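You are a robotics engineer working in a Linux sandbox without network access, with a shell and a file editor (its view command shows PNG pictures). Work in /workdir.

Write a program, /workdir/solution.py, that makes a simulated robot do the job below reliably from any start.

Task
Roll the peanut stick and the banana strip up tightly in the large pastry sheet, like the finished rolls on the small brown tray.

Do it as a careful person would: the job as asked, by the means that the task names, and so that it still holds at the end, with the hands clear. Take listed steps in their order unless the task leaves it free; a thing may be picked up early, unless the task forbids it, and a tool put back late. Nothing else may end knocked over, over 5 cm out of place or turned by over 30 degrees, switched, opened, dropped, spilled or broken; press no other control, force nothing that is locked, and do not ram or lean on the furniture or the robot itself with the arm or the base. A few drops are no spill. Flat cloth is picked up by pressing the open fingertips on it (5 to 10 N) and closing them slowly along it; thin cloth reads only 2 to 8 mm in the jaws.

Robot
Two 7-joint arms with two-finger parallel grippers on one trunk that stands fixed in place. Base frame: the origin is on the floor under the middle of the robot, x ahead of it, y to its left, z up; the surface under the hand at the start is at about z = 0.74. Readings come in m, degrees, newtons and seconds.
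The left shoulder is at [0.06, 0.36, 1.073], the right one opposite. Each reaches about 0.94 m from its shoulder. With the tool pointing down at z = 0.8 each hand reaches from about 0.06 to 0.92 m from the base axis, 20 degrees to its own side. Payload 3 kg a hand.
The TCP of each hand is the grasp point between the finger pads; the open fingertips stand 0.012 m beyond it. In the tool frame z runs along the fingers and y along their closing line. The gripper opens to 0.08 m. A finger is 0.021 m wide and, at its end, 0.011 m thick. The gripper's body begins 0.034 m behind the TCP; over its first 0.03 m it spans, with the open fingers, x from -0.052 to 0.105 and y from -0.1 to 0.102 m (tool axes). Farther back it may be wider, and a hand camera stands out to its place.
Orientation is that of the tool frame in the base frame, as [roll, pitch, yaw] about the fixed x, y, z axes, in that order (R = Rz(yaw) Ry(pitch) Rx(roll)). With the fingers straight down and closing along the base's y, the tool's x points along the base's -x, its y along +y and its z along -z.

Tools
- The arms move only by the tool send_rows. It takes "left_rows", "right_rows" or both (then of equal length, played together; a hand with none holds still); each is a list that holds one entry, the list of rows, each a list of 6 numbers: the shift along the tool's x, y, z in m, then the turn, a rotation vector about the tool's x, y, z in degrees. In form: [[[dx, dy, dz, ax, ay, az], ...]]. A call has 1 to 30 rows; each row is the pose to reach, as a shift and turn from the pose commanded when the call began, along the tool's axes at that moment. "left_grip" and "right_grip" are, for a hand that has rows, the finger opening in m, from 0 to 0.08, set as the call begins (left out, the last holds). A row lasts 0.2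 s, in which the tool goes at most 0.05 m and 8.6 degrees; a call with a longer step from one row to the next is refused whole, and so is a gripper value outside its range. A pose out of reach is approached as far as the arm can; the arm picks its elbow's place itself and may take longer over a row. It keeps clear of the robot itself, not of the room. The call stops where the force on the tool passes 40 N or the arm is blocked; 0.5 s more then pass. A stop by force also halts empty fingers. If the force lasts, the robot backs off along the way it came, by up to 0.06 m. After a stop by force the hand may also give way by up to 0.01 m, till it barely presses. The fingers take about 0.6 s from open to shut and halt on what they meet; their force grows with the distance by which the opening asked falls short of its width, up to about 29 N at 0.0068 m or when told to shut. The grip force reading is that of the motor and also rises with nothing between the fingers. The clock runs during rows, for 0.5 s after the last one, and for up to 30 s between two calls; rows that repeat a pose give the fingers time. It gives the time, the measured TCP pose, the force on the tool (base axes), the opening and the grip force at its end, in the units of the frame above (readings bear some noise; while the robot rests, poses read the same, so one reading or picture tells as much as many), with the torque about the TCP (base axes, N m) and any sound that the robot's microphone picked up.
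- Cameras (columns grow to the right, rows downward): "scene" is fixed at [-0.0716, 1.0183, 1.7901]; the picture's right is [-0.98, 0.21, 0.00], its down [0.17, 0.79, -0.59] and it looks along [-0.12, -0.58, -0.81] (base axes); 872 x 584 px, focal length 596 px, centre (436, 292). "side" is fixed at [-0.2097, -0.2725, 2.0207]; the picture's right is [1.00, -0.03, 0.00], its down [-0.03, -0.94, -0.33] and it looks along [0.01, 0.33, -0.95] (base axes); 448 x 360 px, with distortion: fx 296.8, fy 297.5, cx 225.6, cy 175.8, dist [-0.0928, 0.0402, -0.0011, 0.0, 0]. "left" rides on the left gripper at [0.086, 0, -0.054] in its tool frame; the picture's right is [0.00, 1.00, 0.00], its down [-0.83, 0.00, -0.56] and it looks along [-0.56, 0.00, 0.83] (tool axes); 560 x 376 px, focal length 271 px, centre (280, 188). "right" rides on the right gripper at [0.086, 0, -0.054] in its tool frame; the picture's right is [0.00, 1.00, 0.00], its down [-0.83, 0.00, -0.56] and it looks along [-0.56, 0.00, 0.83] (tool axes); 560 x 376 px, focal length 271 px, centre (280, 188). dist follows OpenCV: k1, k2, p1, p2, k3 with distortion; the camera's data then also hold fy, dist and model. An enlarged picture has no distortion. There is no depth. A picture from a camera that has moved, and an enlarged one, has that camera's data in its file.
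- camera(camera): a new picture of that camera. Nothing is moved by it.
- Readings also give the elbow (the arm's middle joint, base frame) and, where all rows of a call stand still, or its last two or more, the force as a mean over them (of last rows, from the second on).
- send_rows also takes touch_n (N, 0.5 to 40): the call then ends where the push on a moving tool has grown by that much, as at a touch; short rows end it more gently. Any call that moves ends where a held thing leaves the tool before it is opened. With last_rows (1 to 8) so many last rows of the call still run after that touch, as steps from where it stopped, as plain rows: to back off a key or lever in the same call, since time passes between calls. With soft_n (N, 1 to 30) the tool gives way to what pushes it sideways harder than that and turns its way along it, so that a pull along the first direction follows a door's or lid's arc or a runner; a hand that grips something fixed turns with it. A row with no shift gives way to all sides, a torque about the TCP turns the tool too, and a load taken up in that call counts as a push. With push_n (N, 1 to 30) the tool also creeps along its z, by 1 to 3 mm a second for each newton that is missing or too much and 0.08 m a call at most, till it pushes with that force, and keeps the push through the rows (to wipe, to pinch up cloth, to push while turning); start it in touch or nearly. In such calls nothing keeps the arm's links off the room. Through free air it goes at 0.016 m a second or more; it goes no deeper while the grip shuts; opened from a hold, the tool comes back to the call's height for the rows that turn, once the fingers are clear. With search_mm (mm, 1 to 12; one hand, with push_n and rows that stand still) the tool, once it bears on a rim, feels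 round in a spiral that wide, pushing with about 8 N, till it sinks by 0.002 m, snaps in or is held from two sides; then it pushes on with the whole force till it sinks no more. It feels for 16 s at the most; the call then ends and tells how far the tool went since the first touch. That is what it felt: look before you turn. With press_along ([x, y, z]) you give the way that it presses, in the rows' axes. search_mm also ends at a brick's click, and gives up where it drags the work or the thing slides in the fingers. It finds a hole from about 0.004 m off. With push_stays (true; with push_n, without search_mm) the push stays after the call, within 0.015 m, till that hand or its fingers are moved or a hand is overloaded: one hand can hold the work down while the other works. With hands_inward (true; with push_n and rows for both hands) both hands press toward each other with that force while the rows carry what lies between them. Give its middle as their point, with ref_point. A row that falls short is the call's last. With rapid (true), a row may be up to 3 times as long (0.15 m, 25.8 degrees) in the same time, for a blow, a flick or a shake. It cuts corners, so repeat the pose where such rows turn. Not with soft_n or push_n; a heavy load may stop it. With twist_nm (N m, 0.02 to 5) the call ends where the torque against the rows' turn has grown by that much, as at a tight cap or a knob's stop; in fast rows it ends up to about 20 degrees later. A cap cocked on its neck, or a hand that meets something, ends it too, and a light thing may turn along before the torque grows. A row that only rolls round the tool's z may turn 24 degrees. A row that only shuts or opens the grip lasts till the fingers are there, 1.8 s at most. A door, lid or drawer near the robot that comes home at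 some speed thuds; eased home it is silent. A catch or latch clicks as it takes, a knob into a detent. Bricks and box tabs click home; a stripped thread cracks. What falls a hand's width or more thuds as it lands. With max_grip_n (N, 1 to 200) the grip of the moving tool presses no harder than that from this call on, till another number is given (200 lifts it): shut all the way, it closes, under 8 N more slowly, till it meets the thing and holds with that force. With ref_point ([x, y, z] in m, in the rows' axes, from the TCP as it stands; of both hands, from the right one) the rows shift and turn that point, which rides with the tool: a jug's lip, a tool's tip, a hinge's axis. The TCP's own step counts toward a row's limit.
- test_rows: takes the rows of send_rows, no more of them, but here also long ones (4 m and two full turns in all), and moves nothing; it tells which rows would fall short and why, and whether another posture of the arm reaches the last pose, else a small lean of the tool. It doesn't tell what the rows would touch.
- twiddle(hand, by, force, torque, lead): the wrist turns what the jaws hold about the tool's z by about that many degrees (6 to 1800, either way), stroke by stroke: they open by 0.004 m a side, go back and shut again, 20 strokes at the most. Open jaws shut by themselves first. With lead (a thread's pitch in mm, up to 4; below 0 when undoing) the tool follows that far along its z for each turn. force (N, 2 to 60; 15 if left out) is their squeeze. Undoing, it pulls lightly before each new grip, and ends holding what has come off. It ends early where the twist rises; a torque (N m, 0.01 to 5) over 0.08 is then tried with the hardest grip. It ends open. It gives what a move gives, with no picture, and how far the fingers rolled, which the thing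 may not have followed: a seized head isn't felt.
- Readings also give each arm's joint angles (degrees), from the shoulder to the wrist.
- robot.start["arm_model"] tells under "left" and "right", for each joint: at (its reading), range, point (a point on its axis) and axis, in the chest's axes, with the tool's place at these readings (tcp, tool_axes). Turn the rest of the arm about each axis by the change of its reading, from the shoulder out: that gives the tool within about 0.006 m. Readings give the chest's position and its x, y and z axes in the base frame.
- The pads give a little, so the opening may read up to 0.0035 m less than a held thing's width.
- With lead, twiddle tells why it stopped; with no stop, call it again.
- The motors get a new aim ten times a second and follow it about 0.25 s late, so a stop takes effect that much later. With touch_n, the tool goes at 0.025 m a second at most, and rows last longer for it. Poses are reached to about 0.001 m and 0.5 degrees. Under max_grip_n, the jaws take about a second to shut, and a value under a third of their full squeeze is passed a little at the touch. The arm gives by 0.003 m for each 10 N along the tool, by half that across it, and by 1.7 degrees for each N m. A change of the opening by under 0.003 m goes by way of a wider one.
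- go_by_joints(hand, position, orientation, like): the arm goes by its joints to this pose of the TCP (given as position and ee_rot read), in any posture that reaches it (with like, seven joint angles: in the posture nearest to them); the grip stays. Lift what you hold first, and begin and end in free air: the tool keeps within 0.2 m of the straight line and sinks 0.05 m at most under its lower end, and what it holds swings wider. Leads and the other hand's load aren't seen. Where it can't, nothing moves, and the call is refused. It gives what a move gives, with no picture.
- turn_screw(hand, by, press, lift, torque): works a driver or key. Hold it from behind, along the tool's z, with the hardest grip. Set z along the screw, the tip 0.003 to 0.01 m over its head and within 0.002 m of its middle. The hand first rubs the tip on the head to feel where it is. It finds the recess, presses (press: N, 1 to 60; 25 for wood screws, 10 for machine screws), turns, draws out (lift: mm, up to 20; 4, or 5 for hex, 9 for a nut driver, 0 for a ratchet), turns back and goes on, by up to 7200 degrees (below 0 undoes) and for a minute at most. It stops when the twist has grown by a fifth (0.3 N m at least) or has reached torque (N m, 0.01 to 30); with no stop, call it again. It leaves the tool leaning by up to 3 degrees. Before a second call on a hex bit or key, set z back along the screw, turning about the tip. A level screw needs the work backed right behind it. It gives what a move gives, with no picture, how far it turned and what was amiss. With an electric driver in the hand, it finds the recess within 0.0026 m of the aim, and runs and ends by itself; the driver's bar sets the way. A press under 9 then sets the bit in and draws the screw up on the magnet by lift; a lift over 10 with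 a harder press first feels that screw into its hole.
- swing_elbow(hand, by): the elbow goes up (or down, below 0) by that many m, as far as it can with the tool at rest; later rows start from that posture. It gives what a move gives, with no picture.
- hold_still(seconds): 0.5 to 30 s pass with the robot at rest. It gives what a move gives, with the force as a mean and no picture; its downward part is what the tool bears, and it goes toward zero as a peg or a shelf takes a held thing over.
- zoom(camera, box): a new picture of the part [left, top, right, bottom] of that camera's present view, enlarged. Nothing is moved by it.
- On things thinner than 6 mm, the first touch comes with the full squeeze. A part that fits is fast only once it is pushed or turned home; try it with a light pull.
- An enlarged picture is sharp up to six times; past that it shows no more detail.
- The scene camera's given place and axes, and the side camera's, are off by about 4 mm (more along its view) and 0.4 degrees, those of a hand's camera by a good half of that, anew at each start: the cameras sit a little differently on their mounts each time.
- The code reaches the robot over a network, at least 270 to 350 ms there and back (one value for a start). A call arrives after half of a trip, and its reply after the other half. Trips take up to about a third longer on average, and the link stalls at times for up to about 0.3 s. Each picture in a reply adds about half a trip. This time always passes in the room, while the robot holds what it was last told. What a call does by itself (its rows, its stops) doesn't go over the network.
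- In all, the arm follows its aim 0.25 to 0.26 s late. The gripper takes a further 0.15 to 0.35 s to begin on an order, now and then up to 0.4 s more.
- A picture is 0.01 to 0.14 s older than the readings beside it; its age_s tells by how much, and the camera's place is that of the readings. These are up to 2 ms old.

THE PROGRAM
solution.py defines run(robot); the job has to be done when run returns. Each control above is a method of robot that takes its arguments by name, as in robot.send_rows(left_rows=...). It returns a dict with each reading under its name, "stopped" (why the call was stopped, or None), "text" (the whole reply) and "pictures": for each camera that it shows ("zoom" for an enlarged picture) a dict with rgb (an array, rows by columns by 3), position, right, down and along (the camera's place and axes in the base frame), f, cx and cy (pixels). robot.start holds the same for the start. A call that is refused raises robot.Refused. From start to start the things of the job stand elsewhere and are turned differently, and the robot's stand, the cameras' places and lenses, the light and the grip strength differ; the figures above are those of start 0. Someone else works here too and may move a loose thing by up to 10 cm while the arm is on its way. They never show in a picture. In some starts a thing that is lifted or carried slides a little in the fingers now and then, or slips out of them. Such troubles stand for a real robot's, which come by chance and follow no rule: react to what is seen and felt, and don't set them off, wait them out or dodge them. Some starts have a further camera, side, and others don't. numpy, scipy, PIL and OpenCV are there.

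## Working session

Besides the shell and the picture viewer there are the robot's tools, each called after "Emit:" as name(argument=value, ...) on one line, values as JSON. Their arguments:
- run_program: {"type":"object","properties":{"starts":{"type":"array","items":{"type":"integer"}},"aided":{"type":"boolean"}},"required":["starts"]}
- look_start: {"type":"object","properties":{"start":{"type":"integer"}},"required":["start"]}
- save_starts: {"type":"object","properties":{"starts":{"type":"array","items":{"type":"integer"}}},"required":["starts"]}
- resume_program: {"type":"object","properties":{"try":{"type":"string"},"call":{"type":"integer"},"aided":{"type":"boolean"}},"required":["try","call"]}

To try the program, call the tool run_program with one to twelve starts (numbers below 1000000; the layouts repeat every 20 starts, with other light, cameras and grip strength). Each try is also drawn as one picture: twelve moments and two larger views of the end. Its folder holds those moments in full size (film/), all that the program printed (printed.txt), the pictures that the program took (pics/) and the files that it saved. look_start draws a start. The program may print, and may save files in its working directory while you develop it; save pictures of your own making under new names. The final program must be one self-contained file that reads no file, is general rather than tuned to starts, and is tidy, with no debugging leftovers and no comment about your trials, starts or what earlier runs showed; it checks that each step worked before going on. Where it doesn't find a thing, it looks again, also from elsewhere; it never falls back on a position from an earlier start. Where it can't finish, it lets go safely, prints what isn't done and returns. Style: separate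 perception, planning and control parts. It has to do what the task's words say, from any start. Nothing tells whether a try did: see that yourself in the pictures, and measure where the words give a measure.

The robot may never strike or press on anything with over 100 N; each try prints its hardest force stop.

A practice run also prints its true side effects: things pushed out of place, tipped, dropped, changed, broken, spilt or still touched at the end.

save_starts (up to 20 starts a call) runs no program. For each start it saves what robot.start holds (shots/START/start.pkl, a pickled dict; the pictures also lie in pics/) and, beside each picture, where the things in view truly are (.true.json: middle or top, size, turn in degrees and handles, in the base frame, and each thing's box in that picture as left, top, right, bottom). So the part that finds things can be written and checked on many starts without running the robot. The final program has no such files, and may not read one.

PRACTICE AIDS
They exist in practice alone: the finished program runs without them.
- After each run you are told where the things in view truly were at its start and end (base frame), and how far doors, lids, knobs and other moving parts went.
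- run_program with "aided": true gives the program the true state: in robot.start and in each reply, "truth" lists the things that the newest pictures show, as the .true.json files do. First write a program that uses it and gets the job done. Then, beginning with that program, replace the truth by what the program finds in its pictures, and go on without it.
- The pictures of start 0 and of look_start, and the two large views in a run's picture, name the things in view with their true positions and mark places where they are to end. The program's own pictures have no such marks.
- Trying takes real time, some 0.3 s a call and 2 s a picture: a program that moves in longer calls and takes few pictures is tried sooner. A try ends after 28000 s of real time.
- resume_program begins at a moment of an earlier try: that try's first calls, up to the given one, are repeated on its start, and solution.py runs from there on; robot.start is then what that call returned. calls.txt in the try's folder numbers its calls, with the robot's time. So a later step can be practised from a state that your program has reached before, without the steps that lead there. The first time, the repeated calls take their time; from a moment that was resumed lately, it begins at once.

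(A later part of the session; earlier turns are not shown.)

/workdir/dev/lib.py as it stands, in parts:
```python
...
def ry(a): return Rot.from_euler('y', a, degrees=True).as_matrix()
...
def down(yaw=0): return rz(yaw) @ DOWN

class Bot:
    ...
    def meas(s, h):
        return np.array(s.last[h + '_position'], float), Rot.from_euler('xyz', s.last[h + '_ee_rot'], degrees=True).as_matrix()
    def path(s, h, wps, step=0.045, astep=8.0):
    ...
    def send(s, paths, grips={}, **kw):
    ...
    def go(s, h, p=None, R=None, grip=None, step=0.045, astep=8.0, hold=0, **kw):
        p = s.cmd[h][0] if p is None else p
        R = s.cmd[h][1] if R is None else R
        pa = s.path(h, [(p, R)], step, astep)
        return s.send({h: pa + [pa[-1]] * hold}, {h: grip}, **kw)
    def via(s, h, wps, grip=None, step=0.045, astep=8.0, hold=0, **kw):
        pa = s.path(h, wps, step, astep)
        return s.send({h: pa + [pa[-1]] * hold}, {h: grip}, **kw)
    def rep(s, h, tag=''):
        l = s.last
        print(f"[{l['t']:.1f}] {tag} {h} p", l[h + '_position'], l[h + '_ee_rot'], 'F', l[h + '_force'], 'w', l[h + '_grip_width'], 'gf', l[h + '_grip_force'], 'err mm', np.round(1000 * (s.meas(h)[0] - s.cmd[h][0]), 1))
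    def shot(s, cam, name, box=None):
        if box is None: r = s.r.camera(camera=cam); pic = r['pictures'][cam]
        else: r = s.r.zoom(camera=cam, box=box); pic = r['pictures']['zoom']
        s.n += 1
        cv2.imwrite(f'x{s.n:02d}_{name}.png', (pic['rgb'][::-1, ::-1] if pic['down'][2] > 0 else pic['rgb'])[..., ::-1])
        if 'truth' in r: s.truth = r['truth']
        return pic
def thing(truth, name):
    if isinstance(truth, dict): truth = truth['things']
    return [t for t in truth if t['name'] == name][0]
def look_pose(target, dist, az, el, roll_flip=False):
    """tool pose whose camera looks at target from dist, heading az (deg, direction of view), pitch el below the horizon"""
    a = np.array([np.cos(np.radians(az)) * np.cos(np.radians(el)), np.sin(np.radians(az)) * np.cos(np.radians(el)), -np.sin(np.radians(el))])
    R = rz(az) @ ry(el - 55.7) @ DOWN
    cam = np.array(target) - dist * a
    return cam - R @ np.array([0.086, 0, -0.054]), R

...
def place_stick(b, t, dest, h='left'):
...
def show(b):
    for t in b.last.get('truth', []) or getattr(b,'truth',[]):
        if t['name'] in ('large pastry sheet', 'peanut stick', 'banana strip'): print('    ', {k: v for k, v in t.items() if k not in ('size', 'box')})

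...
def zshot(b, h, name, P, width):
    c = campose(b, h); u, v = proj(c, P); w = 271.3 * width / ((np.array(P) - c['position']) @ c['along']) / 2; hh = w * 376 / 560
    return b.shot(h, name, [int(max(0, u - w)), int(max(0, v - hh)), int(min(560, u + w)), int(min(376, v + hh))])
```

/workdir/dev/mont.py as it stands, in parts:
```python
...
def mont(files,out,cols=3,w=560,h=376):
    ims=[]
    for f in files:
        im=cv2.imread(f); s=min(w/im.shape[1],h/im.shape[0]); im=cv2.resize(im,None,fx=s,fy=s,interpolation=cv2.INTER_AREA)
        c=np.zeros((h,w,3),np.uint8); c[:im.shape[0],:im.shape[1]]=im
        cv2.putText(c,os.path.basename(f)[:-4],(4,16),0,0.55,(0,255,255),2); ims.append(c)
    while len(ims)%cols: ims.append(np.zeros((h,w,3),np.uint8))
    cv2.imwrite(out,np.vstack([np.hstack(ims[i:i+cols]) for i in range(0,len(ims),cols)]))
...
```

```bash
cd /workdir; ls runs; for d in $(ls -d runs/*|tail -4); do grep -v "left p" $d/printed.txt; done; python3 -c "
import sys,glob; sys.path.insert(0,'dev'); from mont import mont
fs=[]
for d in sorted(glob.glob('runs/*'))[-4:]: fs+=sorted(glob.glob(d+'/x*.png'))
mont(fs,'dev/m.png',6,330,222)"
```

```text
002_start0
003_start0
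004_start0
006_start0
006_start20
006_start40
006_start60
/workdir/runs/006_start0
0N w 0.035 F 7
[43.2] 0N press right p [0.3422, 0.0005, 0.7691] [-179.7, 0.1, -90.0] F [-1.0, -0.9, 6.5] w 0.0346 gf 0.0 err mm [0. 0. 0.]
[46.2] 0N pinch right p [0.3422, 0.0014, 0.7691] [-179.6, 0.2, -90.0] F [0.3, 0.3, 7.1] w 0.0001 gf 22.9 err mm [0. 0. 0.]
['t: 46.2']
[48.6] 0N lift right p [0.3558, -0.0009, 0.7995] [179.8, -0.3, -90.0] F [0.1, 0.9, -0.5] w 0.0001 gf 22.5 err mm [-0.7 -0.9 -1.5]
0F w 0.02 F 7
STOP stopped in row 2 (right hand): the force on the tool passed its limit at 40 N (the readings are from after the stop); the commanded pose is now the measured one
[58.2] 0F press right p [0.5114, 0.0002, 0.7691] [179.6, -0.2, -89.9] F [-2.4, -2.6, 5.9] w 0.0202 gf 0.7 err mm [0. 0. 0.]
[60.8] 0F pinch right p [0.5109, 0.0004, 0.7692] [179.7, -0.1, -89.9] F [-3.0, 0.6, 6.8] w 0.0 gf 20.8 err mm [0. 0. 0.]
['t: 60.8', 'stops so far: 1, the hardest at 40 N']
[63.2] 0F lift right p [0.4986, -0.0013, 0.7976] [179.7, -0.2, -89.9] F [-0.1, 0.0, -0.6] w 0.0 gf 20.8 err mm [ 1.6 -1.3 -3.4]
148.03231811523438
/workdir/runs/006_start20
1N w 0.035 F 7
[43.4] 1N press right p [0.3516, -0.0, 0.7687] [-179.6, -0.1, -90.1] F [-1.6, -2.9, 7.1] w 0.0346 gf 0.0 err mm [0. 0. 0.]
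[46.3] 1N pinch right p [0.3533, 0.0005, 0.769] [-179.8, 0.2, -90.2] F [2.1, -1.8, 8.9] w 0.0015 gf 41.8 err mm [0. 0. 0.]
['t: 46.3']
[48.6] 1N lift right p [0.364, -0.0008, 0.7978] [179.9, 0.0, -90.1] F [1.2, 0.5, 0.2] w 0.0015 gf 41.5 err mm [-2.5 -0.8 -3.2]
1F w 0.035 F 7
[58.1] 1F press right p [0.5192, -0.0008, 0.7688] [179.8, 0.0, -89.9] F [1.3, 0.1, 6.1] w 0.0354 gf 0.0 err mm [0. 0. 0.]
[60.7] 1F pinch right p [0.517, -0.0001, 0.7688] [179.7, 0.1, -89.9] F [-3.9, -0.6, 8.3] w 0.0001 gf 30.1 err mm [0. 0. 0.]
['t: 60.7']
[63.2] 1F lift right p [0.5079, -0.0009, 0.7985] [-179.9, -0.3, -90.0] F [-0.7, -0.5, 0.8] w 0.0001 gf 30.4 err mm [ 1.4 -0.9 -2.5]
158.0981936454773
/workdir/runs/006_start40
2N w 0.022 F 7
[43.6] 2N press right p [0.3645, 0.001, 0.7691] [-180.0, -0.1, -90.2] F [-1.7, -2.1, 8.2] w 0.0222 gf 0.1 err mm [0. 0. 0.]
[46.8] 2N pinch right p [0.3648, 0.0014, 0.7691] [-179.9, 0.1, -90.1] F [-1.1, -2.6, 10.3] w 0.0015 gf 25.9 err mm [0. 0. 0.]
['t: 46.8']
[49.1] 2N lift right p [0.3778, -0.0006, 0.7986] [-179.9, 0.1, -90.2] F [0.4, -0.1, 0.0] w 0.0015 gf 26.0 err mm [-0.2 -0.6 -2.4]
2F w 0.035 F 3
[58.8] 2F press right p [0.5101, -0.0025, 0.769] [179.9, -0.1, -90.0] F [0.6, -0.2, 2.9] w 0.0348 gf 0.1 err mm [0. 0. 0.]
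[61.4] 2F pinch right p [0.5097, -0.0021, 0.769] [179.8, -0.1, -90.0] F [-0.8, -0.3, 3.6] w 0.0 gf 20.6 err mm [0. 0. 0.]
['t: 61.4']
[63.8] 2F lift right p [0.4968, -0.0014, 0.801] [179.9, -0.1, -90.1] F [-0.3, 0.2, 0.3] w 0.0 gf 20.4 err mm [ 0.3 -1.4  0. ]
163.66379165649414
/workdir/runs/006_start60
3N w 0.05 F 10
[43.6] 3N press right p [0.3416, 0.0004, 0.7689] [-179.6, 0.1, -90.0] F [-3.0, -1.0, 8.1] w 0.0494 gf 0.0 err mm [0. 0. 0.]
[46.7] 3N pinch right p [0.3436, 0.0014, 0.769] [-179.8, 0.1, -90.3] F [2.7, -0.6, 9.7] w 0.0015 gf 39.9 err mm [0. 0. 0.]
['t: 46.7']
[49.0] 3N lift right p [0.3523, -0.001, 0.7984] [180.0, 0.0, -89.7] F [-0.8, 0.4, 0.5] w 0.0015 gf 39.7 err mm [-1.7 -1.  -2.6]
3F w 0.04 F 10
[59.2] 3F press right p [0.5022, 0.0016, 0.7689] [179.7, 0.0, -89.6] F [-0.3, -2.1, 9.7] w 0.0405 gf 0.1 err mm [0. 0. 0.]
[61.9] 3F pinch right p [0.5002, 0.0028, 0.7692] [179.7, 0.1, -89.5] F [-4.7, -0.7, 10.1] w 0.0 gf 35.2 err mm [0. 0. 0.]
['t: 61.9']
[64.3] 3F lift right p [0.49, -0.0022, 0.7962] [-179.7, 0.0, -90.1] F [-0.4, 0.8, -1.0] w 0.0 gf 30.7 err mm [ 1.  -2.2 -4.8]
190.92840838432312
```

View /workdir/dev/m.png

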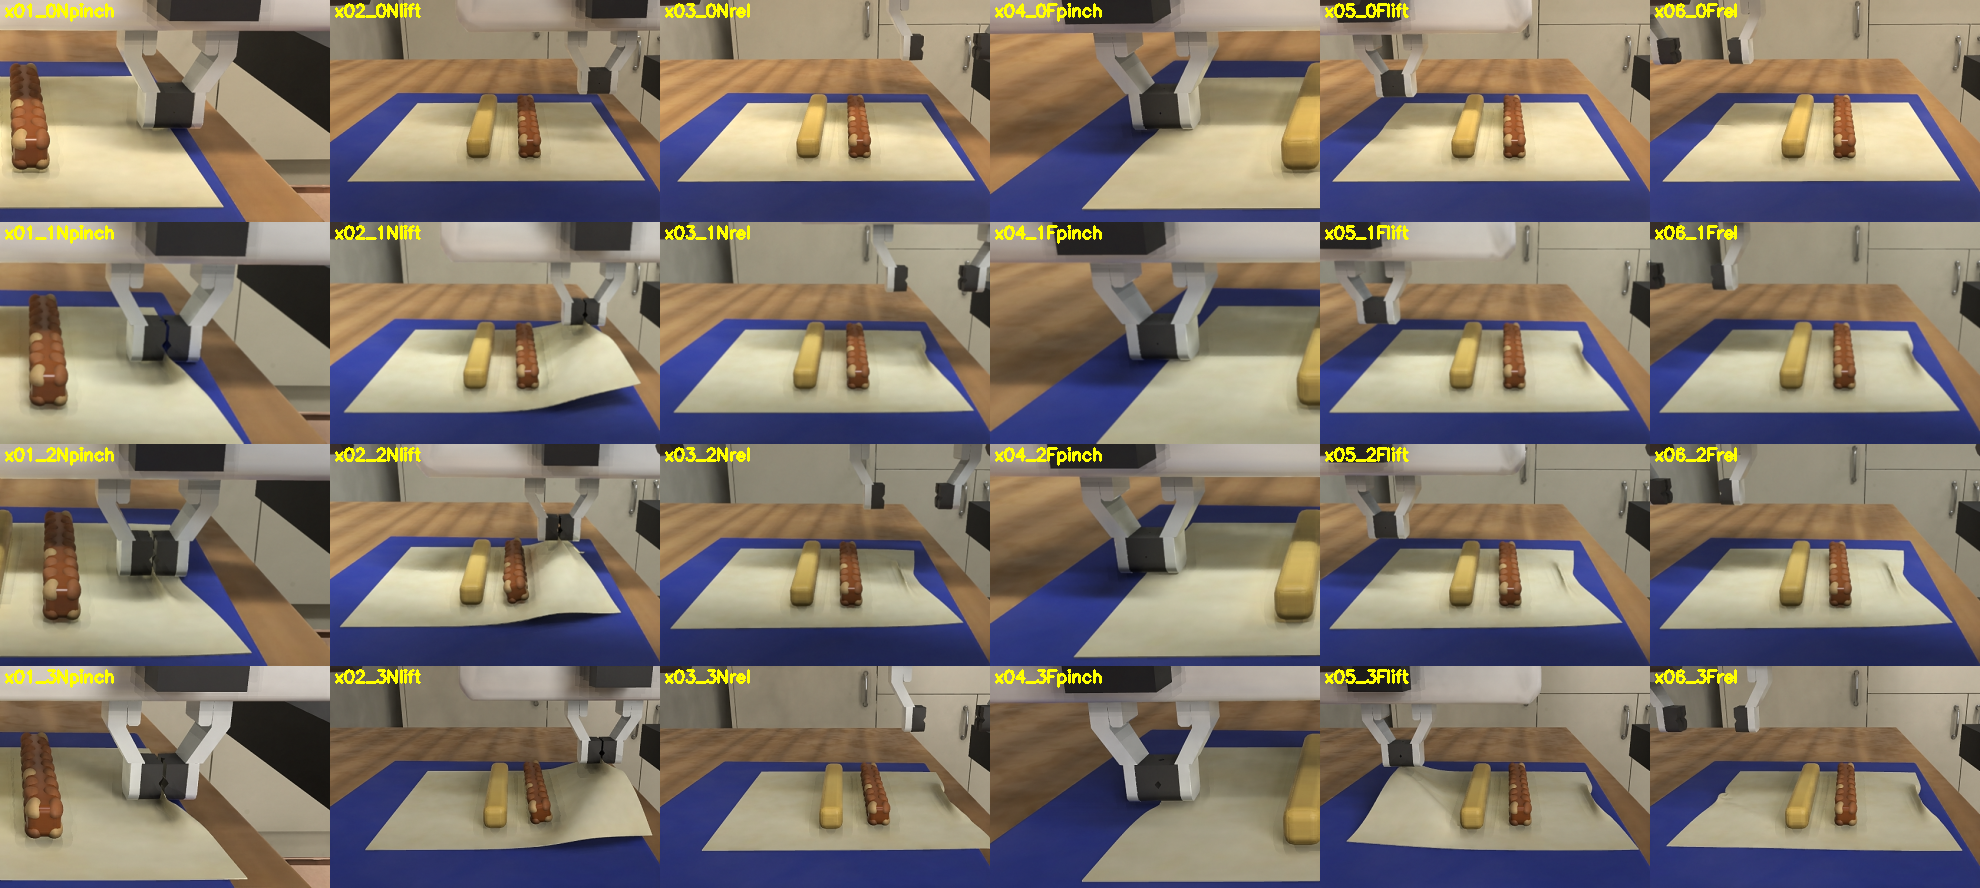

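```bash
cd /workdir; cat >> dev/lib.py <<'EOF'

import os, builtins
START = int(os.getcwd().split('start')[-1].split('_')[0]) if 'start' in os.getcwd() else 0
VAR = START // 20
_log = open('log.txt', 'a')
def print(*a): builtins.print(*a, file=_log, flush=True)
def sync(b, h): b.cmd[h] = b.meas(h)
def pinch(b, h, x, y, z0, yaw=90, w=0.035, F=8):
    b.go(h, [x, y, z0+0.045], down(yaw), grip=w)
    b.go(h, [x, y, z0+0.017], step=0.015)
    b.go(h, push_n=F, hold=5)
    b.go(h, push_n=F, hold=5, grip=0.0, max_grip_n=200); b.rep(h, 'pinch')
    p, R = b.meas(h); b.cmd[h] = (p - [0, 0, 0.0003*F], down(yaw))
    return b.last[h + '_grip_width']
EOF
cat > dev/mm.py <<'EOF'
import sys,glob; sys.path.insert(0,'dev'); from mont import mont
import re
ds=sorted(glob.glob('runs/*'),key=lambda d:[int(x) for x in re.findall(r'\d+',d)][:2])
tag=sys.argv[1]
if tag=='last': tag=ds[-1].split('/')[1][:3]
ds=[d for d in ds if d.split('/')[1].startswith(tag)]
w=int(sys.argv[2]) if len(sys.argv)>2 else 330
sel=sys.argv[3] if len(sys.argv)>3 else ':'
if len(sys.argv)>4: ds=eval('ds['+sys.argv[4]+']')
rows=[]
for d in ds:
    f=sorted(glob.glob(d+'/x*.png'))
    rows.append([f[i] for i in eval(sel) if i<len(f)] if sel.startswith('[') else eval('f['+sel+']'))
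n=max(map(len,rows)); cols=min(n,2000//w)
import cv2,numpy as np
cv2.imwrite('dev/blank.png',np.zeros((10,10,3),np.uint8))
nn=-(-n//cols)*cols if n>cols or n*2>2000//w else n
if n*2<=2000//w: cols=(2000//w)//n*n
fs=sum([r+['dev/blank.png']*(nn-len(r)) for r in rows],[])
print([d.split('/')[1] for d in ds]); mont(fs,'dev/m.png',cols,w,int(w*376/560))
EOF
cat > dev/e5.py <<'EOF'
def setup(b, T, L1, names=('peanut stick','banana strip')):
    sh = np.array(thing(T, 'large pastry sheet')['centre']); x0 = sh[0]-0.085; y0=sh[1]; z0=0.756
    b.go('right', [0.4,y0-0.35,1.0], down(90))
    xc = x0+L1+0.016
    place_stick(b, thing(T,names[0]), [xc-0.016, y0, z0+0.009])
    place_stick(b, thing(T,names[1]), [xc+0.016, y0, z0+0.009])
    b.go('left', [xc,y0,z0+0.05], grip=0.06)
    b.go('left', [xc,y0,z0+0.0165], step=0.015)
    b.go('left', grip=0.0, max_grip_n=8); b.rep('left','squeeze')
    b.go('left', grip=0.045)
    b.go('left', [xc,y0,z0+0.06])
    p, R = look_pose([x0+0.07,y0,z0+0.01], 0.30, -90, 18)
    b.go('left', [p[0],y0+0.25,0.9], down(-90), grip=0.08)
    b.send({'left': b.path('left', [(p,R)]), 'right': b.path('right', [([x0+0.03,y0,0.9], down(90))])})
    return x0,y0,z0,xc
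def run(robot):
    b = Bot(robot); T = robot.start['truth']
    L1, d, w, over = [(0.05,0.025,0.035,0.0),(0.06,0.025,0.035,0.0),(0.07,0.025,0.035,0.0),(0.06,0.022,0.05,0.004)][VAR]
    x0,y0,z0,xc = setup(b,T,L1)
    S=lambda n: zshot(b,'left',f'{VAR}{n}',[xc,y0+0.03,z0+0.015],0.17)
    x = x0+d-w/2
    pinch(b,'right',x,y0,z0,90,w,8); S('pinch'); show(b)
    xn = xc-0.016; r = L1-d+w/2*0.3+0.004+over   # free length from the pinch to the near stick
    tip=0.013
    r = xn - x
    wp=[]
    for a in (15,30,45,60,75): wp.append(([xn-r*np.cos(np.radians(a)), y0, z0+tip+min(r*np.sin(np.radians(a)), max(0.03,r*0.85))], down(90)))
    b.via('right', wp, step=0.008); b.rep('right','up'); S('up')
    r2=L1-0.014-0.016+over
    wp=[]
    for a in (90,65,40,20): wp.append(([xn+r2*np.cos(np.radians(a)), y0, z0+tip+0.018+r2*0.9*np.sin(np.radians(a))], down(90)))
    wp.append(([xn+r2, y0, z0+tip+0.021], down(90)))
    b.via('right', wp, step=0.008); b.rep('right','over'); S('over'); show(b)
    b.go('right', grip=0.012, hold=2)
    b.go('right', b.cmd['right'][0]+[0.004,0,0.06], step=0.01); S('rel'); 
    b.go('right', [xc,y0,z0+0.13], hold=10); S('rel2'); b.shot('right',f'{VAR}top'); show(b)
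EOF
cat dev/lib.py dev/e5.py > solution.py
```

```text
(no output)
```

Emit:
run_program(starts=[0,20,40,60], aided=true)

```text
start 0: the program ran to its end; ended at 72 s after 37 calls; force stops 0; side effects: none; picture: runs/007_start0/film.png
truly, at the start (base frame, m): large pastry sheet middle [0.429, 0.0, 0.756]; peanut stick middle [0.43, 0.288, 0.752], turned -89.0 degrees; banana strip middle [0.353, 0.304, 0.748], turned -64.0 degrees; blue pastry board middle [0.444, 0.011, 0.748], turned -93.0 degrees; filling dish middle [0.458, 0.289, 0.745], turned -89.0 degrees; finished pastry roll middle [0.704, 0.088, 0.754], turned -73.0 degrees; small brown tray middle [0.734, 0.096, 0.751], turned -76.0 degrees; finished pastry roll middle [0.76, 0.102, 0.754], turned -80.0 degrees
truly, at the end (base frame, m): large pastry sheet middle [0.427, 0.001, 0.761]; peanut stick middle [0.395, -0.001, 0.765], turned -89.0 degrees; banana strip middle [0.414, -0.003, 0.765], turned -89.0 degrees; blue pastry board middle [0.444, 0.011, 0.748], turned -93.0 degrees; filling dish middle [0.458, 0.289, 0.745], turned -89.0 degrees; finished pastry roll middle [0.704, 0.088, 0.754], turned -73.0 degrees; small brown tray middle [0.734, 0.096, 0.751], turned -76.0 degrees; finished pastry roll middle [0.76, 0.102, 0.754], turned -80.0 degrees

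start 20: the program ran to its end; ended at 74 s after 37 calls; force stops 0; side effects: none; picture: runs/007_start20/film.png
truly, at the start (base frame, m): large pastry sheet middle [0.429, 0.0, 0.756]; peanut stick middle [0.43, 0.288, 0.752], turned -89.0 degrees; banana strip middle [0.353, 0.304, 0.748], turned -64.0 degrees; blue pastry board middle [0.444, 0.011, 0.748], turned -93.0 degrees; filling dish middle [0.458, 0.288, 0.745], turned -89.0 degrees; finished pastry roll middle [0.704, 0.088, 0.754], turned -73.0 degrees; small brown tray middle [0.734, 0.096, 0.751], turned -76.0 degrees; finished pastry roll middle [0.76, 0.102, 0.754], turned -80.0 degrees
truly, at the end (base frame, m): large pastry sheet middle [0.434, 0.001, 0.762]; peanut stick middle [0.405, 0.0, 0.765], turned -89.0 degrees; banana strip middle [0.425, -0.001, 0.765], turned -90.0 degrees; blue pastry board middle [0.444, 0.011, 0.748], turned -93.0 degrees; filling dish middle [0.458, 0.288, 0.745], turned -89.0 degrees; finished pastry roll middle [0.704, 0.088, 0.754], turned -73.0 degrees; small brown tray middle [0.734, 0.096, 0.751], turned -76.0 degrees; finished pastry roll middle [0.76, 0.102, 0.754], turned -80.0 degrees

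start 40: the program ran to its end; ended at 73 s after 37 calls; force stops 0; side effects: none; picture: runs/007_start40/film.png
truly, at the start (base frame, m): large pastry sheet middle [0.429, 0.0, 0.756]; peanut stick middle [0.43, 0.288, 0.752], turned -89.0 degrees; banana strip middle [0.353, 0.304, 0.748], turned -64.0 degrees; blue pastry board middle [0.444, 0.011, 0.748], turned -93.0 degrees; finished pastry roll middle [0.704, 0.088, 0.754], turned -73.0 degrees; filling dish middle [0.458, 0.289, 0.745], turned -89.0 degrees; small brown tray middle [0.734, 0.096, 0.751], turned -76.0 degrees; finished pastry roll middle [0.76, 0.102, 0.754], turned -80.0 degrees
truly, at the end (base frame, m): large pastry sheet middle [0.443, 0.001, 0.763]; peanut stick middle [0.417, 0.001, 0.765], turned -90.0 degrees; banana strip middle [0.434, 0.0, 0.765], turned -90.0 degrees; blue pastry board middle [0.444, 0.011, 0.748], turned -93.0 degrees; filling dish middle [0.458, 0.289, 0.745], turned -89.0 degrees; finished pastry roll middle [0.704, 0.088, 0.754], turned -73.0 degrees; small brown tray middle [0.734, 0.096, 0.751], turned -76.0 degrees; finished pastry roll middle [0.76, 0.102, 0.754], turned -80.0 degrees

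start 60: the program ran to its end; ended at 73 s after 37 calls; force stops 0; side effects: none; picture: runs/007_start60/film.png
truly, at the start (base frame, m): large pastry sheet middle [0.429, 0.0, 0.756]; peanut stick middle [0.43, 0.288, 0.752], turned -89.0 degrees; banana strip middle [0.353, 0.304, 0.748], turned -64.0 degrees; blue pastry board middle [0.444, 0.011, 0.748], turned -93.0 degrees; filling dish middle [0.458, 0.288, 0.745], turned -89.0 degrees; finished pastry roll middle [0.704, 0.088, 0.754], turned -73.0 degrees; small brown tray middle [0.734, 0.096, 0.751], turned -76.0 degrees; finished pastry roll middle [0.76, 0.102, 0.754], turned -80.0 degrees
truly, at the end (base frame, m): large pastry sheet middle [0.43, 0.001, 0.763]; peanut stick middle [0.402, -0.004, 0.766], turned -88.0 degrees; banana strip middle [0.42, 0.0, 0.765], turned -88.0 degrees; blue pastry board middle [0.444, 0.011, 0.748], turned -93.0 degrees; filling dish middle [0.458, 0.288, 0.745], turned -89.0 degrees; finished pastry roll middle [0.704, 0.088, 0.754], turned -73.0 degrees; small brown tray middle [0.734, 0.096, 0.751], turned -76.0 degrees; finished pastry roll middle [0.76, 0.102, 0.754], turned -80.0 degrees
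```

```bash
cd /workdir; for d in $(ls -d runs/*|tail -4); do grep -E "pinch|over|squeeze|STOP" $d/log.txt; done; python3 dev/mm.py last
```

```text
[40.5] squeeze left p [0.4098, 0.0017, 0.7719] [-180.0, 0.1, 90.0] F [0.4, 0.3, 0.4] w 0.0312 gf 6.8 err mm [-0.2  1.7 -0.6]
[56.2] pinch right p [0.3543, 0.0012, 0.7691] [-179.6, 0.2, -90.2] F [3.5, -2.0, 8.3] w 0.0013 gf 29.0 err mm [0. 0. 0.]
[62.5] over right p [0.4112, -0.001, 0.7888] [-180.0, 0.1, -90.2] F [1.0, 0.6, -0.1] w 0.0013 gf 29.4 err mm [-2.8 -1.  -1.2]
[41.5] squeeze left p [0.4202, 0.0, 0.7717] [179.9, 0.1, 90.0] F [0.7, 0.9, -0.2] w 0.0306 gf 9.0 err mm [ 0.2  0.  -0.8]
[57.2] pinch right p [0.3533, -0.0007, 0.7691] [-179.8, 0.3, -90.3] F [3.0, -1.4, 9.1] w 0.0015 gf 41.9 err mm [0. 0. 0.]
[64.5] over right p [0.4314, -0.0006, 0.7882] [179.9, 0.2, -90.2] F [-0.5, 0.4, -0.9] w 0.0015 gf 42.0 err mm [-2.6 -0.6 -1.8]
[41.0] squeeze left p [0.4285, -0.0001, 0.7726] [-179.9, -0.1, 90.1] F [-0.3, -0.3, -1.2] w 0.0305 gf 7.2 err mm [-1.5 -0.1  0.1]
[55.3] pinch right p [0.3525, -0.0008, 0.769] [-179.9, 0.1, -90.3] F [2.1, 0.9, 7.8] w 0.0014 gf 26.3 err mm [0. 0. 0.]
[63.2] over right p [0.4521, -0.0028, 0.7887] [-179.8, -0.1, -90.2] F [0.1, -0.4, 0.3] w 0.0014 gf 25.8 err mm [-1.9 -2.8 -1.3]
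[41.3] squeeze left p [0.4202, -0.0005, 0.7714] [179.9, -0.1, 90.2] F [1.1, 0.7, -0.3] w 0.0311 gf 7.5 err mm [ 0.2 -0.5 -1.1]
[56.0] pinch right p [0.3425, 0.0025, 0.769] [-179.5, 0.3, -90.3] F [2.2, 0.0, 10.2] w 0.0012 gf 39.9 err mm [0. 0. 0.]
[63.4] over right p [0.4358, -0.0007, 0.7883] [-179.8, 0.1, -90.3] F [0.0, 1.1, 0.9] w 0.0012 gf 40.0 err mm [-2.2 -0.7 -1.7]
['007_start0', '007_start20', '007_start40', '007_start60']
```

View /workdir/dev/m.png

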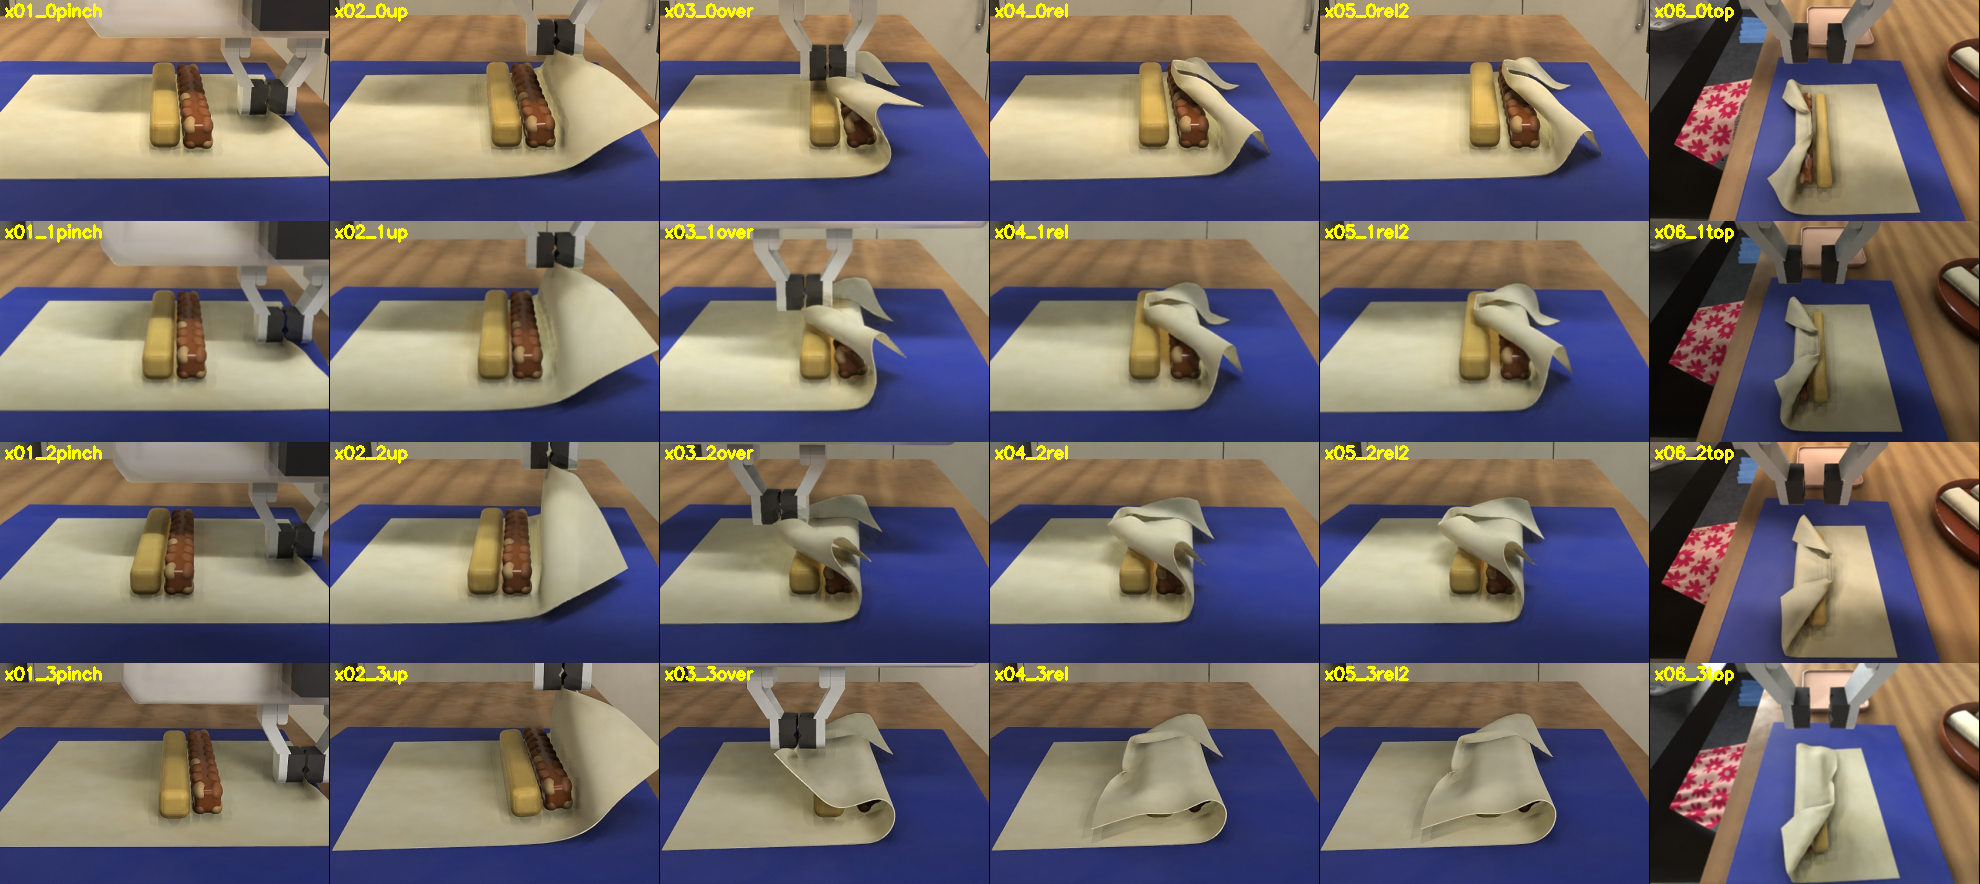

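```bash
cd /workdir; cat >> dev/lib.py <<'EOF'

HANDS = (('left', 1), ('right', -1))
def both(b, wps, grip=None, step=0.045, astep=8.0, hold=0, **kw):
    """wps: (x, y0, half span, z[, tilt about y]); both hands mirror each other"""
    paths = {}
    for h, s in HANDS:
        paths[h] = b.path(h, [([w[0], w[1] + s * w[2], w[3]], ry(w[4] if len(w) > 4 else 0) @ down(-90 * s)) for w in wps], step, astep)
    n = max(map(len, paths.values())) + hold
    paths = {h: p + [p[-1]] * (n - len(p)) for h, p in paths.items()}
    return b.send(paths, {h: grip for h in paths}, **kw)
def stay(b, grip=None, hold=1, **kw):
    return b.send({h: [b.cmd[h]] * hold for h, s in HANDS}, {h: grip for h, s in HANDS}, **kw)
def rep2(b, tag): b.rep('left', tag); b.rep('right', tag)
def pinch2(b, x, y0, hs, z0, w=0.035, F=8):
    both(b, [(x, y0, hs, z0+0.045)], grip=w)
    both(b, [(x, y0, hs, z0+0.017)], step=0.015); rep2(b, 'above')
    stay(b, push_n=F, hold=6); rep2(b, 'press')
    stay(b, push_n=F, hold=5, grip=0.0, max_grip_n=200); rep2(b, 'pinch')
    for h, s in HANDS: b.cmd[h] = (b.meas(h)[0] - [0, 0, 0.0003*F], down(-90*s))
def observe(b, name, xc, y0, z0, top=True, width=0.13):
    pl, Rl = look_pose([xc, y0+0.085, z0+0.01], 0.22, -90, 16)
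    pr, Rr = look_pose([xc, y0-0.085, z0+0.01], 0.22, 90, 16)
    b.send({'left': b.path('left', [(pl, Rl)]), 'right': b.path('right', [(pr, Rr)])})
    zshot(b, 'left', name+'L', [xc, y0+0.07, z0+0.015], width)
    zshot(b, 'right', name+'R', [xc, y0-0.07, z0+0.015], width)
    show(b)
EOF
cat > dev/e6.py <<'EOF'
def setup(b, T, L1, names=('peanut stick','banana strip')):
    sh = np.array(thing(T, 'large pastry sheet')['centre']); x0 = sh[0]-0.085; y0=sh[1]; z0=0.756
    b.go('right', [0.4,y0-0.35,1.0], down(90))
    xc = x0+L1+0.016
    place_stick(b, thing(T,names[0]), [xc-0.016, y0, z0+0.009])
    place_stick(b, thing(T,names[1]), [xc+0.016, y0, z0+0.009])
    b.go('left', [xc,y0,z0+0.05], grip=0.06)
    b.go('left', [xc,y0,z0+0.0165], step=0.015)
    b.go('left', grip=0.0, max_grip_n=8); b.rep('left','squeeze')
    b.go('left', grip=0.045)
    b.go('left', [xc,y0,z0+0.06])
    b.go('left', [xc,y0+0.1,z0+0.08])
    return x0,y0,z0,xc
def fold(b, xp, xn, s, free, hs, y0, z0, H=0.018, tag='', S=None):
    tip=0.013; r=abs(xn-xp)
    wp=[(xn-s*r*np.cos(np.radians(a)), y0, hs, z0+tip+r*0.9*np.sin(np.radians(a))) for a in (15,30,45,60,75)]
    both(b, wp, step=0.008); rep2(b,'up'); S(tag+'up')
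    r2=free-0.016
    wp=[(xn+s*r2*np.cos(np.radians(a)), y0, hs, z0+tip+H+r2*0.9*np.sin(np.radians(a))) for a in (90,65,40,20)]
    wp.append((xn+s*r2, y0, hs, z0+tip+H+0.003))
    both(b, wp, step=0.008); rep2(b,'over'); S(tag+'over')
    return xn+s*r2
def run(robot):
    b = Bot(robot); T = robot.start['truth']
    L1, d, w, hs = [(0.055,0.025,0.035,0.06),(0.06,0.022,0.05,0.06),(0.065,0.025,0.035,0.07),(0.055,0.022,0.05,0.05)][VAR]
    x0,y0,z0,xc = setup(b,T,L1)
    S=lambda n: b.shot('left',f'{VAR}{n}')
    x = x0+d-w/2
    both(b, [(x,y0,0.1,z0+0.08)])
    pinch2(b,x,y0,hs,z0,w,8); S('pinch'); show(b)
    xs=thing(b.truth,'peanut stick')['centre'][0]-0.008
    xe=fold(b,b.cmd['left'][0][0],xs,1,L1-0.012,hs,y0,z0,0.018,'1',S)
    stay(b,grip=0.012,hold=2)
    both(b,[(xe+0.004,y0,hs,z0+0.09)],step=0.01)
    observe(b,f'{VAR}f1',xc,y0,z0)
    c=np.array(thing(b.truth,'large pastry sheet')['corners']); x1=c[:2,0].mean()
    x=x1-d+w/2
    both(b, [(x,y0,0.1,z0+0.08)])
    pinch2(b,x,y0,hs,z0,w,8); S('pinch'); show(b)
    xs=thing(b.truth,'banana strip')['centre'][0]+0.008
    xe=fold(b,b.cmd['left'][0][0],xs,-1,138-L1*1000 and 0.138-L1-0.012,hs,y0,z0,0.021,'2',S)
    both(b,[(xe+0.004,y0,hs,z0+0.022)],step=0.005); S('down')
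    stay(b,grip=0.012,hold=2)
    both(b,[(xe,y0,hs,z0+0.09)],step=0.01)
    observe(b,f'{VAR}f2',xc,y0,z0)
EOF
cat dev/lib.py dev/e6.py > solution.py
```

```text
(no output)
```

Emit:
run_program(starts=[0,20,40,60], aided=true)

```text
start 0: the program ran to its end; ended at 100 s after 53 calls; force stops 0; side effects: none; picture: runs/008_start0/film.png
truly, at the start (base frame, m): large pastry sheet middle [0.429, 0.0, 0.756]; peanut stick middle [0.43, 0.288, 0.752], turned -89.0 degrees; banana strip middle [0.353, 0.304, 0.748], turned -64.0 degrees; blue pastry board middle [0.444, 0.011, 0.748], turned -93.0 degrees; filling dish middle [0.458, 0.289, 0.745], turned -89.0 degrees; finished pastry roll middle [0.704, 0.088, 0.754], turned -73.0 degrees; small brown tray middle [0.734, 0.096, 0.751], turned -76.0 degrees; finished pastry roll middle [0.76, 0.102, 0.754], turned -80.0 degrees
truly, at the end (base frame, m): large pastry sheet middle [0.414, -0.001, 0.766]; peanut stick middle [0.412, -0.001, 0.765], turned -91.0 degrees; banana strip middle [0.428, -0.003, 0.765], turned -91.0 degrees; filling dish middle [0.458, 0.289, 0.745], turned -89.0 degrees; blue pastry board middle [0.444, 0.011, 0.748], turned -93.0 degrees; finished pastry roll middle [0.704, 0.088, 0.754], turned -73.0 degrees; small brown tray middle [0.734, 0.096, 0.751], turned -76.0 degrees; finished pastry roll middle [0.76, 0.102, 0.754], turned -80.0 degrees

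start 20: the program ran to its end; ended at 101 s after 53 calls; force stops 0; side effects: none; picture: runs/008_start20/film.png
truly, at the start (base frame, m): large pastry sheet middle [0.429, 0.0, 0.756]; peanut stick middle [0.43, 0.288, 0.752], turned -89.0 degrees; banana strip middle [0.353, 0.304, 0.748], turned -64.0 degrees; blue pastry board middle [0.444, 0.011, 0.748], turned -93.0 degrees; filling dish middle [0.458, 0.288, 0.745], turned -89.0 degrees; finished pastry roll middle [0.704, 0.088, 0.754], turned -73.0 degrees; small brown tray middle [0.734, 0.096, 0.751], turned -76.0 degrees; finished pastry roll middle [0.76, 0.102, 0.754], turned -80.0 degrees
truly, at the end (base frame, m): large pastry sheet middle [0.427, 0.008, 0.767]; peanut stick middle [0.417, 0.005, 0.765], turned -89.0 degrees; banana strip middle [0.433, 0.004, 0.765], turned -89.0 degrees; filling dish middle [0.458, 0.288, 0.745], turned -89.0 degrees; blue pastry board middle [0.444, 0.011, 0.748], turned -93.0 degrees; finished pastry roll middle [0.704, 0.088, 0.754], turned -73.0 degrees; small brown tray middle [0.734, 0.096, 0.751], turned -76.0 degrees; finished pastry roll middle [0.76, 0.102, 0.754], turned -80.0 degrees

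start 40: the program ran to its end; ended at 100 s after 53 calls; force stops 0; side effects: none; picture: runs/008_start40/film.png
truly, at the start (base frame, m): large pastry sheet middle [0.429, 0.0, 0.756]; peanut stick middle [0.43, 0.288, 0.752], turned -89.0 degrees; banana strip middle [0.353, 0.304, 0.748], turned -64.0 degrees; blue pastry board middle [0.444, 0.011, 0.748], turned -93.0 degrees; finished pastry roll middle [0.704, 0.088, 0.754], turned -73.0 degrees; filling dish middle [0.458, 0.289, 0.745], turned -89.0 degrees; small brown tray middle [0.734, 0.096, 0.751], turned -76.0 degrees; finished pastry roll middle [0.76, 0.102, 0.754], turned -80.0 degrees
truly, at the end (base frame, m): large pastry sheet middle [0.422, -0.001, 0.768]; peanut stick middle [0.417, 0.001, 0.765], turned -91.0 degrees; banana strip middle [0.433, -0.001, 0.765], turned -91.0 degrees; filling dish middle [0.458, 0.289, 0.745], turned -89.0 degrees; blue pastry board middle [0.444, 0.011, 0.748], turned -93.0 degrees; finished pastry roll middle [0.704, 0.088, 0.754], turned -73.0 degrees; small brown tray middle [0.734, 0.096, 0.751], turned -76.0 degrees; finished pastry roll middle [0.76, 0.102, 0.754], turned -80.0 degrees

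start 60: the program ran to its end; ended at 103 s after 53 calls; force stops 0; side effects: none; picture: runs/008_start60/film.png
truly, at the start (base frame, m): large pastry sheet middle [0.429, 0.0, 0.756]; peanut stick middle [0.43, 0.288, 0.752], turned -89.0 degrees; banana strip middle [0.353, 0.304, 0.748], turned -64.0 degrees; blue pastry board middle [0.444, 0.011, 0.748], turned -93.0 degrees; filling dish middle [0.458, 0.288, 0.745], turned -89.0 degrees; finished pastry roll middle [0.704, 0.088, 0.754], turned -73.0 degrees; small brown tray middle [0.734, 0.096, 0.751], turned -76.0 degrees; finished pastry roll middle [0.76, 0.102, 0.754], turned -80.0 degrees
truly, at the end (base frame, m): large pastry sheet middle [0.423, 0.002, 0.766]; peanut stick middle [0.414, 0.006, 0.765], turned -91.0 degrees; banana strip middle [0.43, 0.009, 0.765], turned -91.0 degrees; filling dish middle [0.458, 0.288, 0.745], turned -89.0 degrees; blue pastry board middle [0.444, 0.011, 0.748], turned -93.0 degrees; finished pastry roll middle [0.704, 0.088, 0.754], turned -73.0 degrees; small brown tray middle [0.734, 0.096, 0.751], turned -76.0 degrees; finished pastry roll middle [0.76, 0.102, 0.754], turned -80.0 degrees
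```

```bash
cd /workdir; for d in $(ls -d runs/*|tail -4); do grep -E "pinch|STOP" $d/log.txt; done; python3 dev/mm.py last
```

```text
[55.0] pinch left p [0.3543, 0.0567, 0.769] [179.7, 0.3, 90.1] F [1.6, 0.5, 8.1] w 0.0015 gf 29.2 err mm [0. 0. 0.]
[55.0] pinch right p [0.3538, -0.0588, 0.769] [-179.7, 0.3, -90.0] F [2.3, -0.5, 8.2] w 0.0015 gf 28.9 err mm [0. 0. 0.]
[81.6] pinch left p [0.4944, 0.0617, 0.7691] [-179.8, 0.0, 89.8] F [-6.9, 1.2, 11.6] w 0.0017 gf 28.4 err mm [0. 0. 0.]
[81.6] pinch right p [0.4947, -0.0597, 0.769] [179.9, 0.2, -89.9] F [-2.5, 0.8, 9.8] w 0.0019 gf 29.2 err mm [0. 0. 0.]
[56.9] pinch left p [0.3436, 0.0588, 0.7692] [179.9, 0.1, 90.2] F [2.4, -1.0, 7.1] w 0.0013 gf 41.2 err mm [0. 0. 0.]
[56.9] pinch right p [0.3425, -0.0597, 0.769] [-179.8, 0.1, -89.8] F [0.0, -1.4, 8.3] w 0.0014 gf 41.9 err mm [0. 0. 0.]
[81.4] pinch left p [0.4991, 0.0603, 0.7688] [-179.9, -0.1, 89.8] F [-3.1, 1.3, 8.3] w 0.0016 gf 42.1 err mm [0. 0. 0.]
[81.4] pinch right p [0.5005, -0.06, 0.769] [-179.9, 0.0, -89.8] F [-0.1, 0.6, 6.5] w 0.0 gf 32.6 err mm [0. 0. 0.]
[57.3] pinch left p [0.3527, 0.0691, 0.7691] [179.6, 0.3, 90.2] F [2.6, 0.2, 7.5] w 0.0018 gf 26.5 err mm [0. 0. 0.]
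[57.3] pinch right p [0.3524, -0.0702, 0.7691] [-179.5, 0.3, -90.2] F [1.7, 0.2, 12.3] w 0.0019 gf 25.9 err mm [0. 0. 0.]
[81.9] pinch left p [0.4945, 0.0698, 0.7689] [-179.9, -0.1, 90.0] F [-2.8, 1.8, 8.6] w 0.0019 gf 26.3 err mm [0. 0. 0.]
[81.9] pinch right p [0.4948, -0.0706, 0.7691] [179.9, 0.1, -90.1] F [-2.5, 0.0, 8.0] w 0.0019 gf 26.4 err mm [0. 0. 0.]
[58.4] pinch left p [0.3414, 0.0544, 0.7692] [179.4, 1.0, 89.0] F [-1.0, 12.7, 9.7] w 0.0013 gf 39.9 err mm [0. 0. 0.]
[58.4] pinch right p [0.341, -0.0522, 0.7695] [179.7, 1.8, -89.6] F [2.3, -12.3, 6.1] w 0.0 gf 28.3 err mm [0. 0. 0.]
[84.4] pinch left p [0.5033, 0.05, 0.7697] [-179.9, 2.4, 88.6] F [-0.6, 10.1, 1.8] w 0.0 gf 39.1 err mm [0. 0. 0.]
[84.4] pinch right p [0.503, -0.0524, 0.7694] [180.0, 2.4, -88.8] F [-2.2, -13.9, 8.6] w 0.0014 gf 40.0 err mm [0. 0. 0.]
['008_start0', '008_start20', '008_start40', '008_start60']
```

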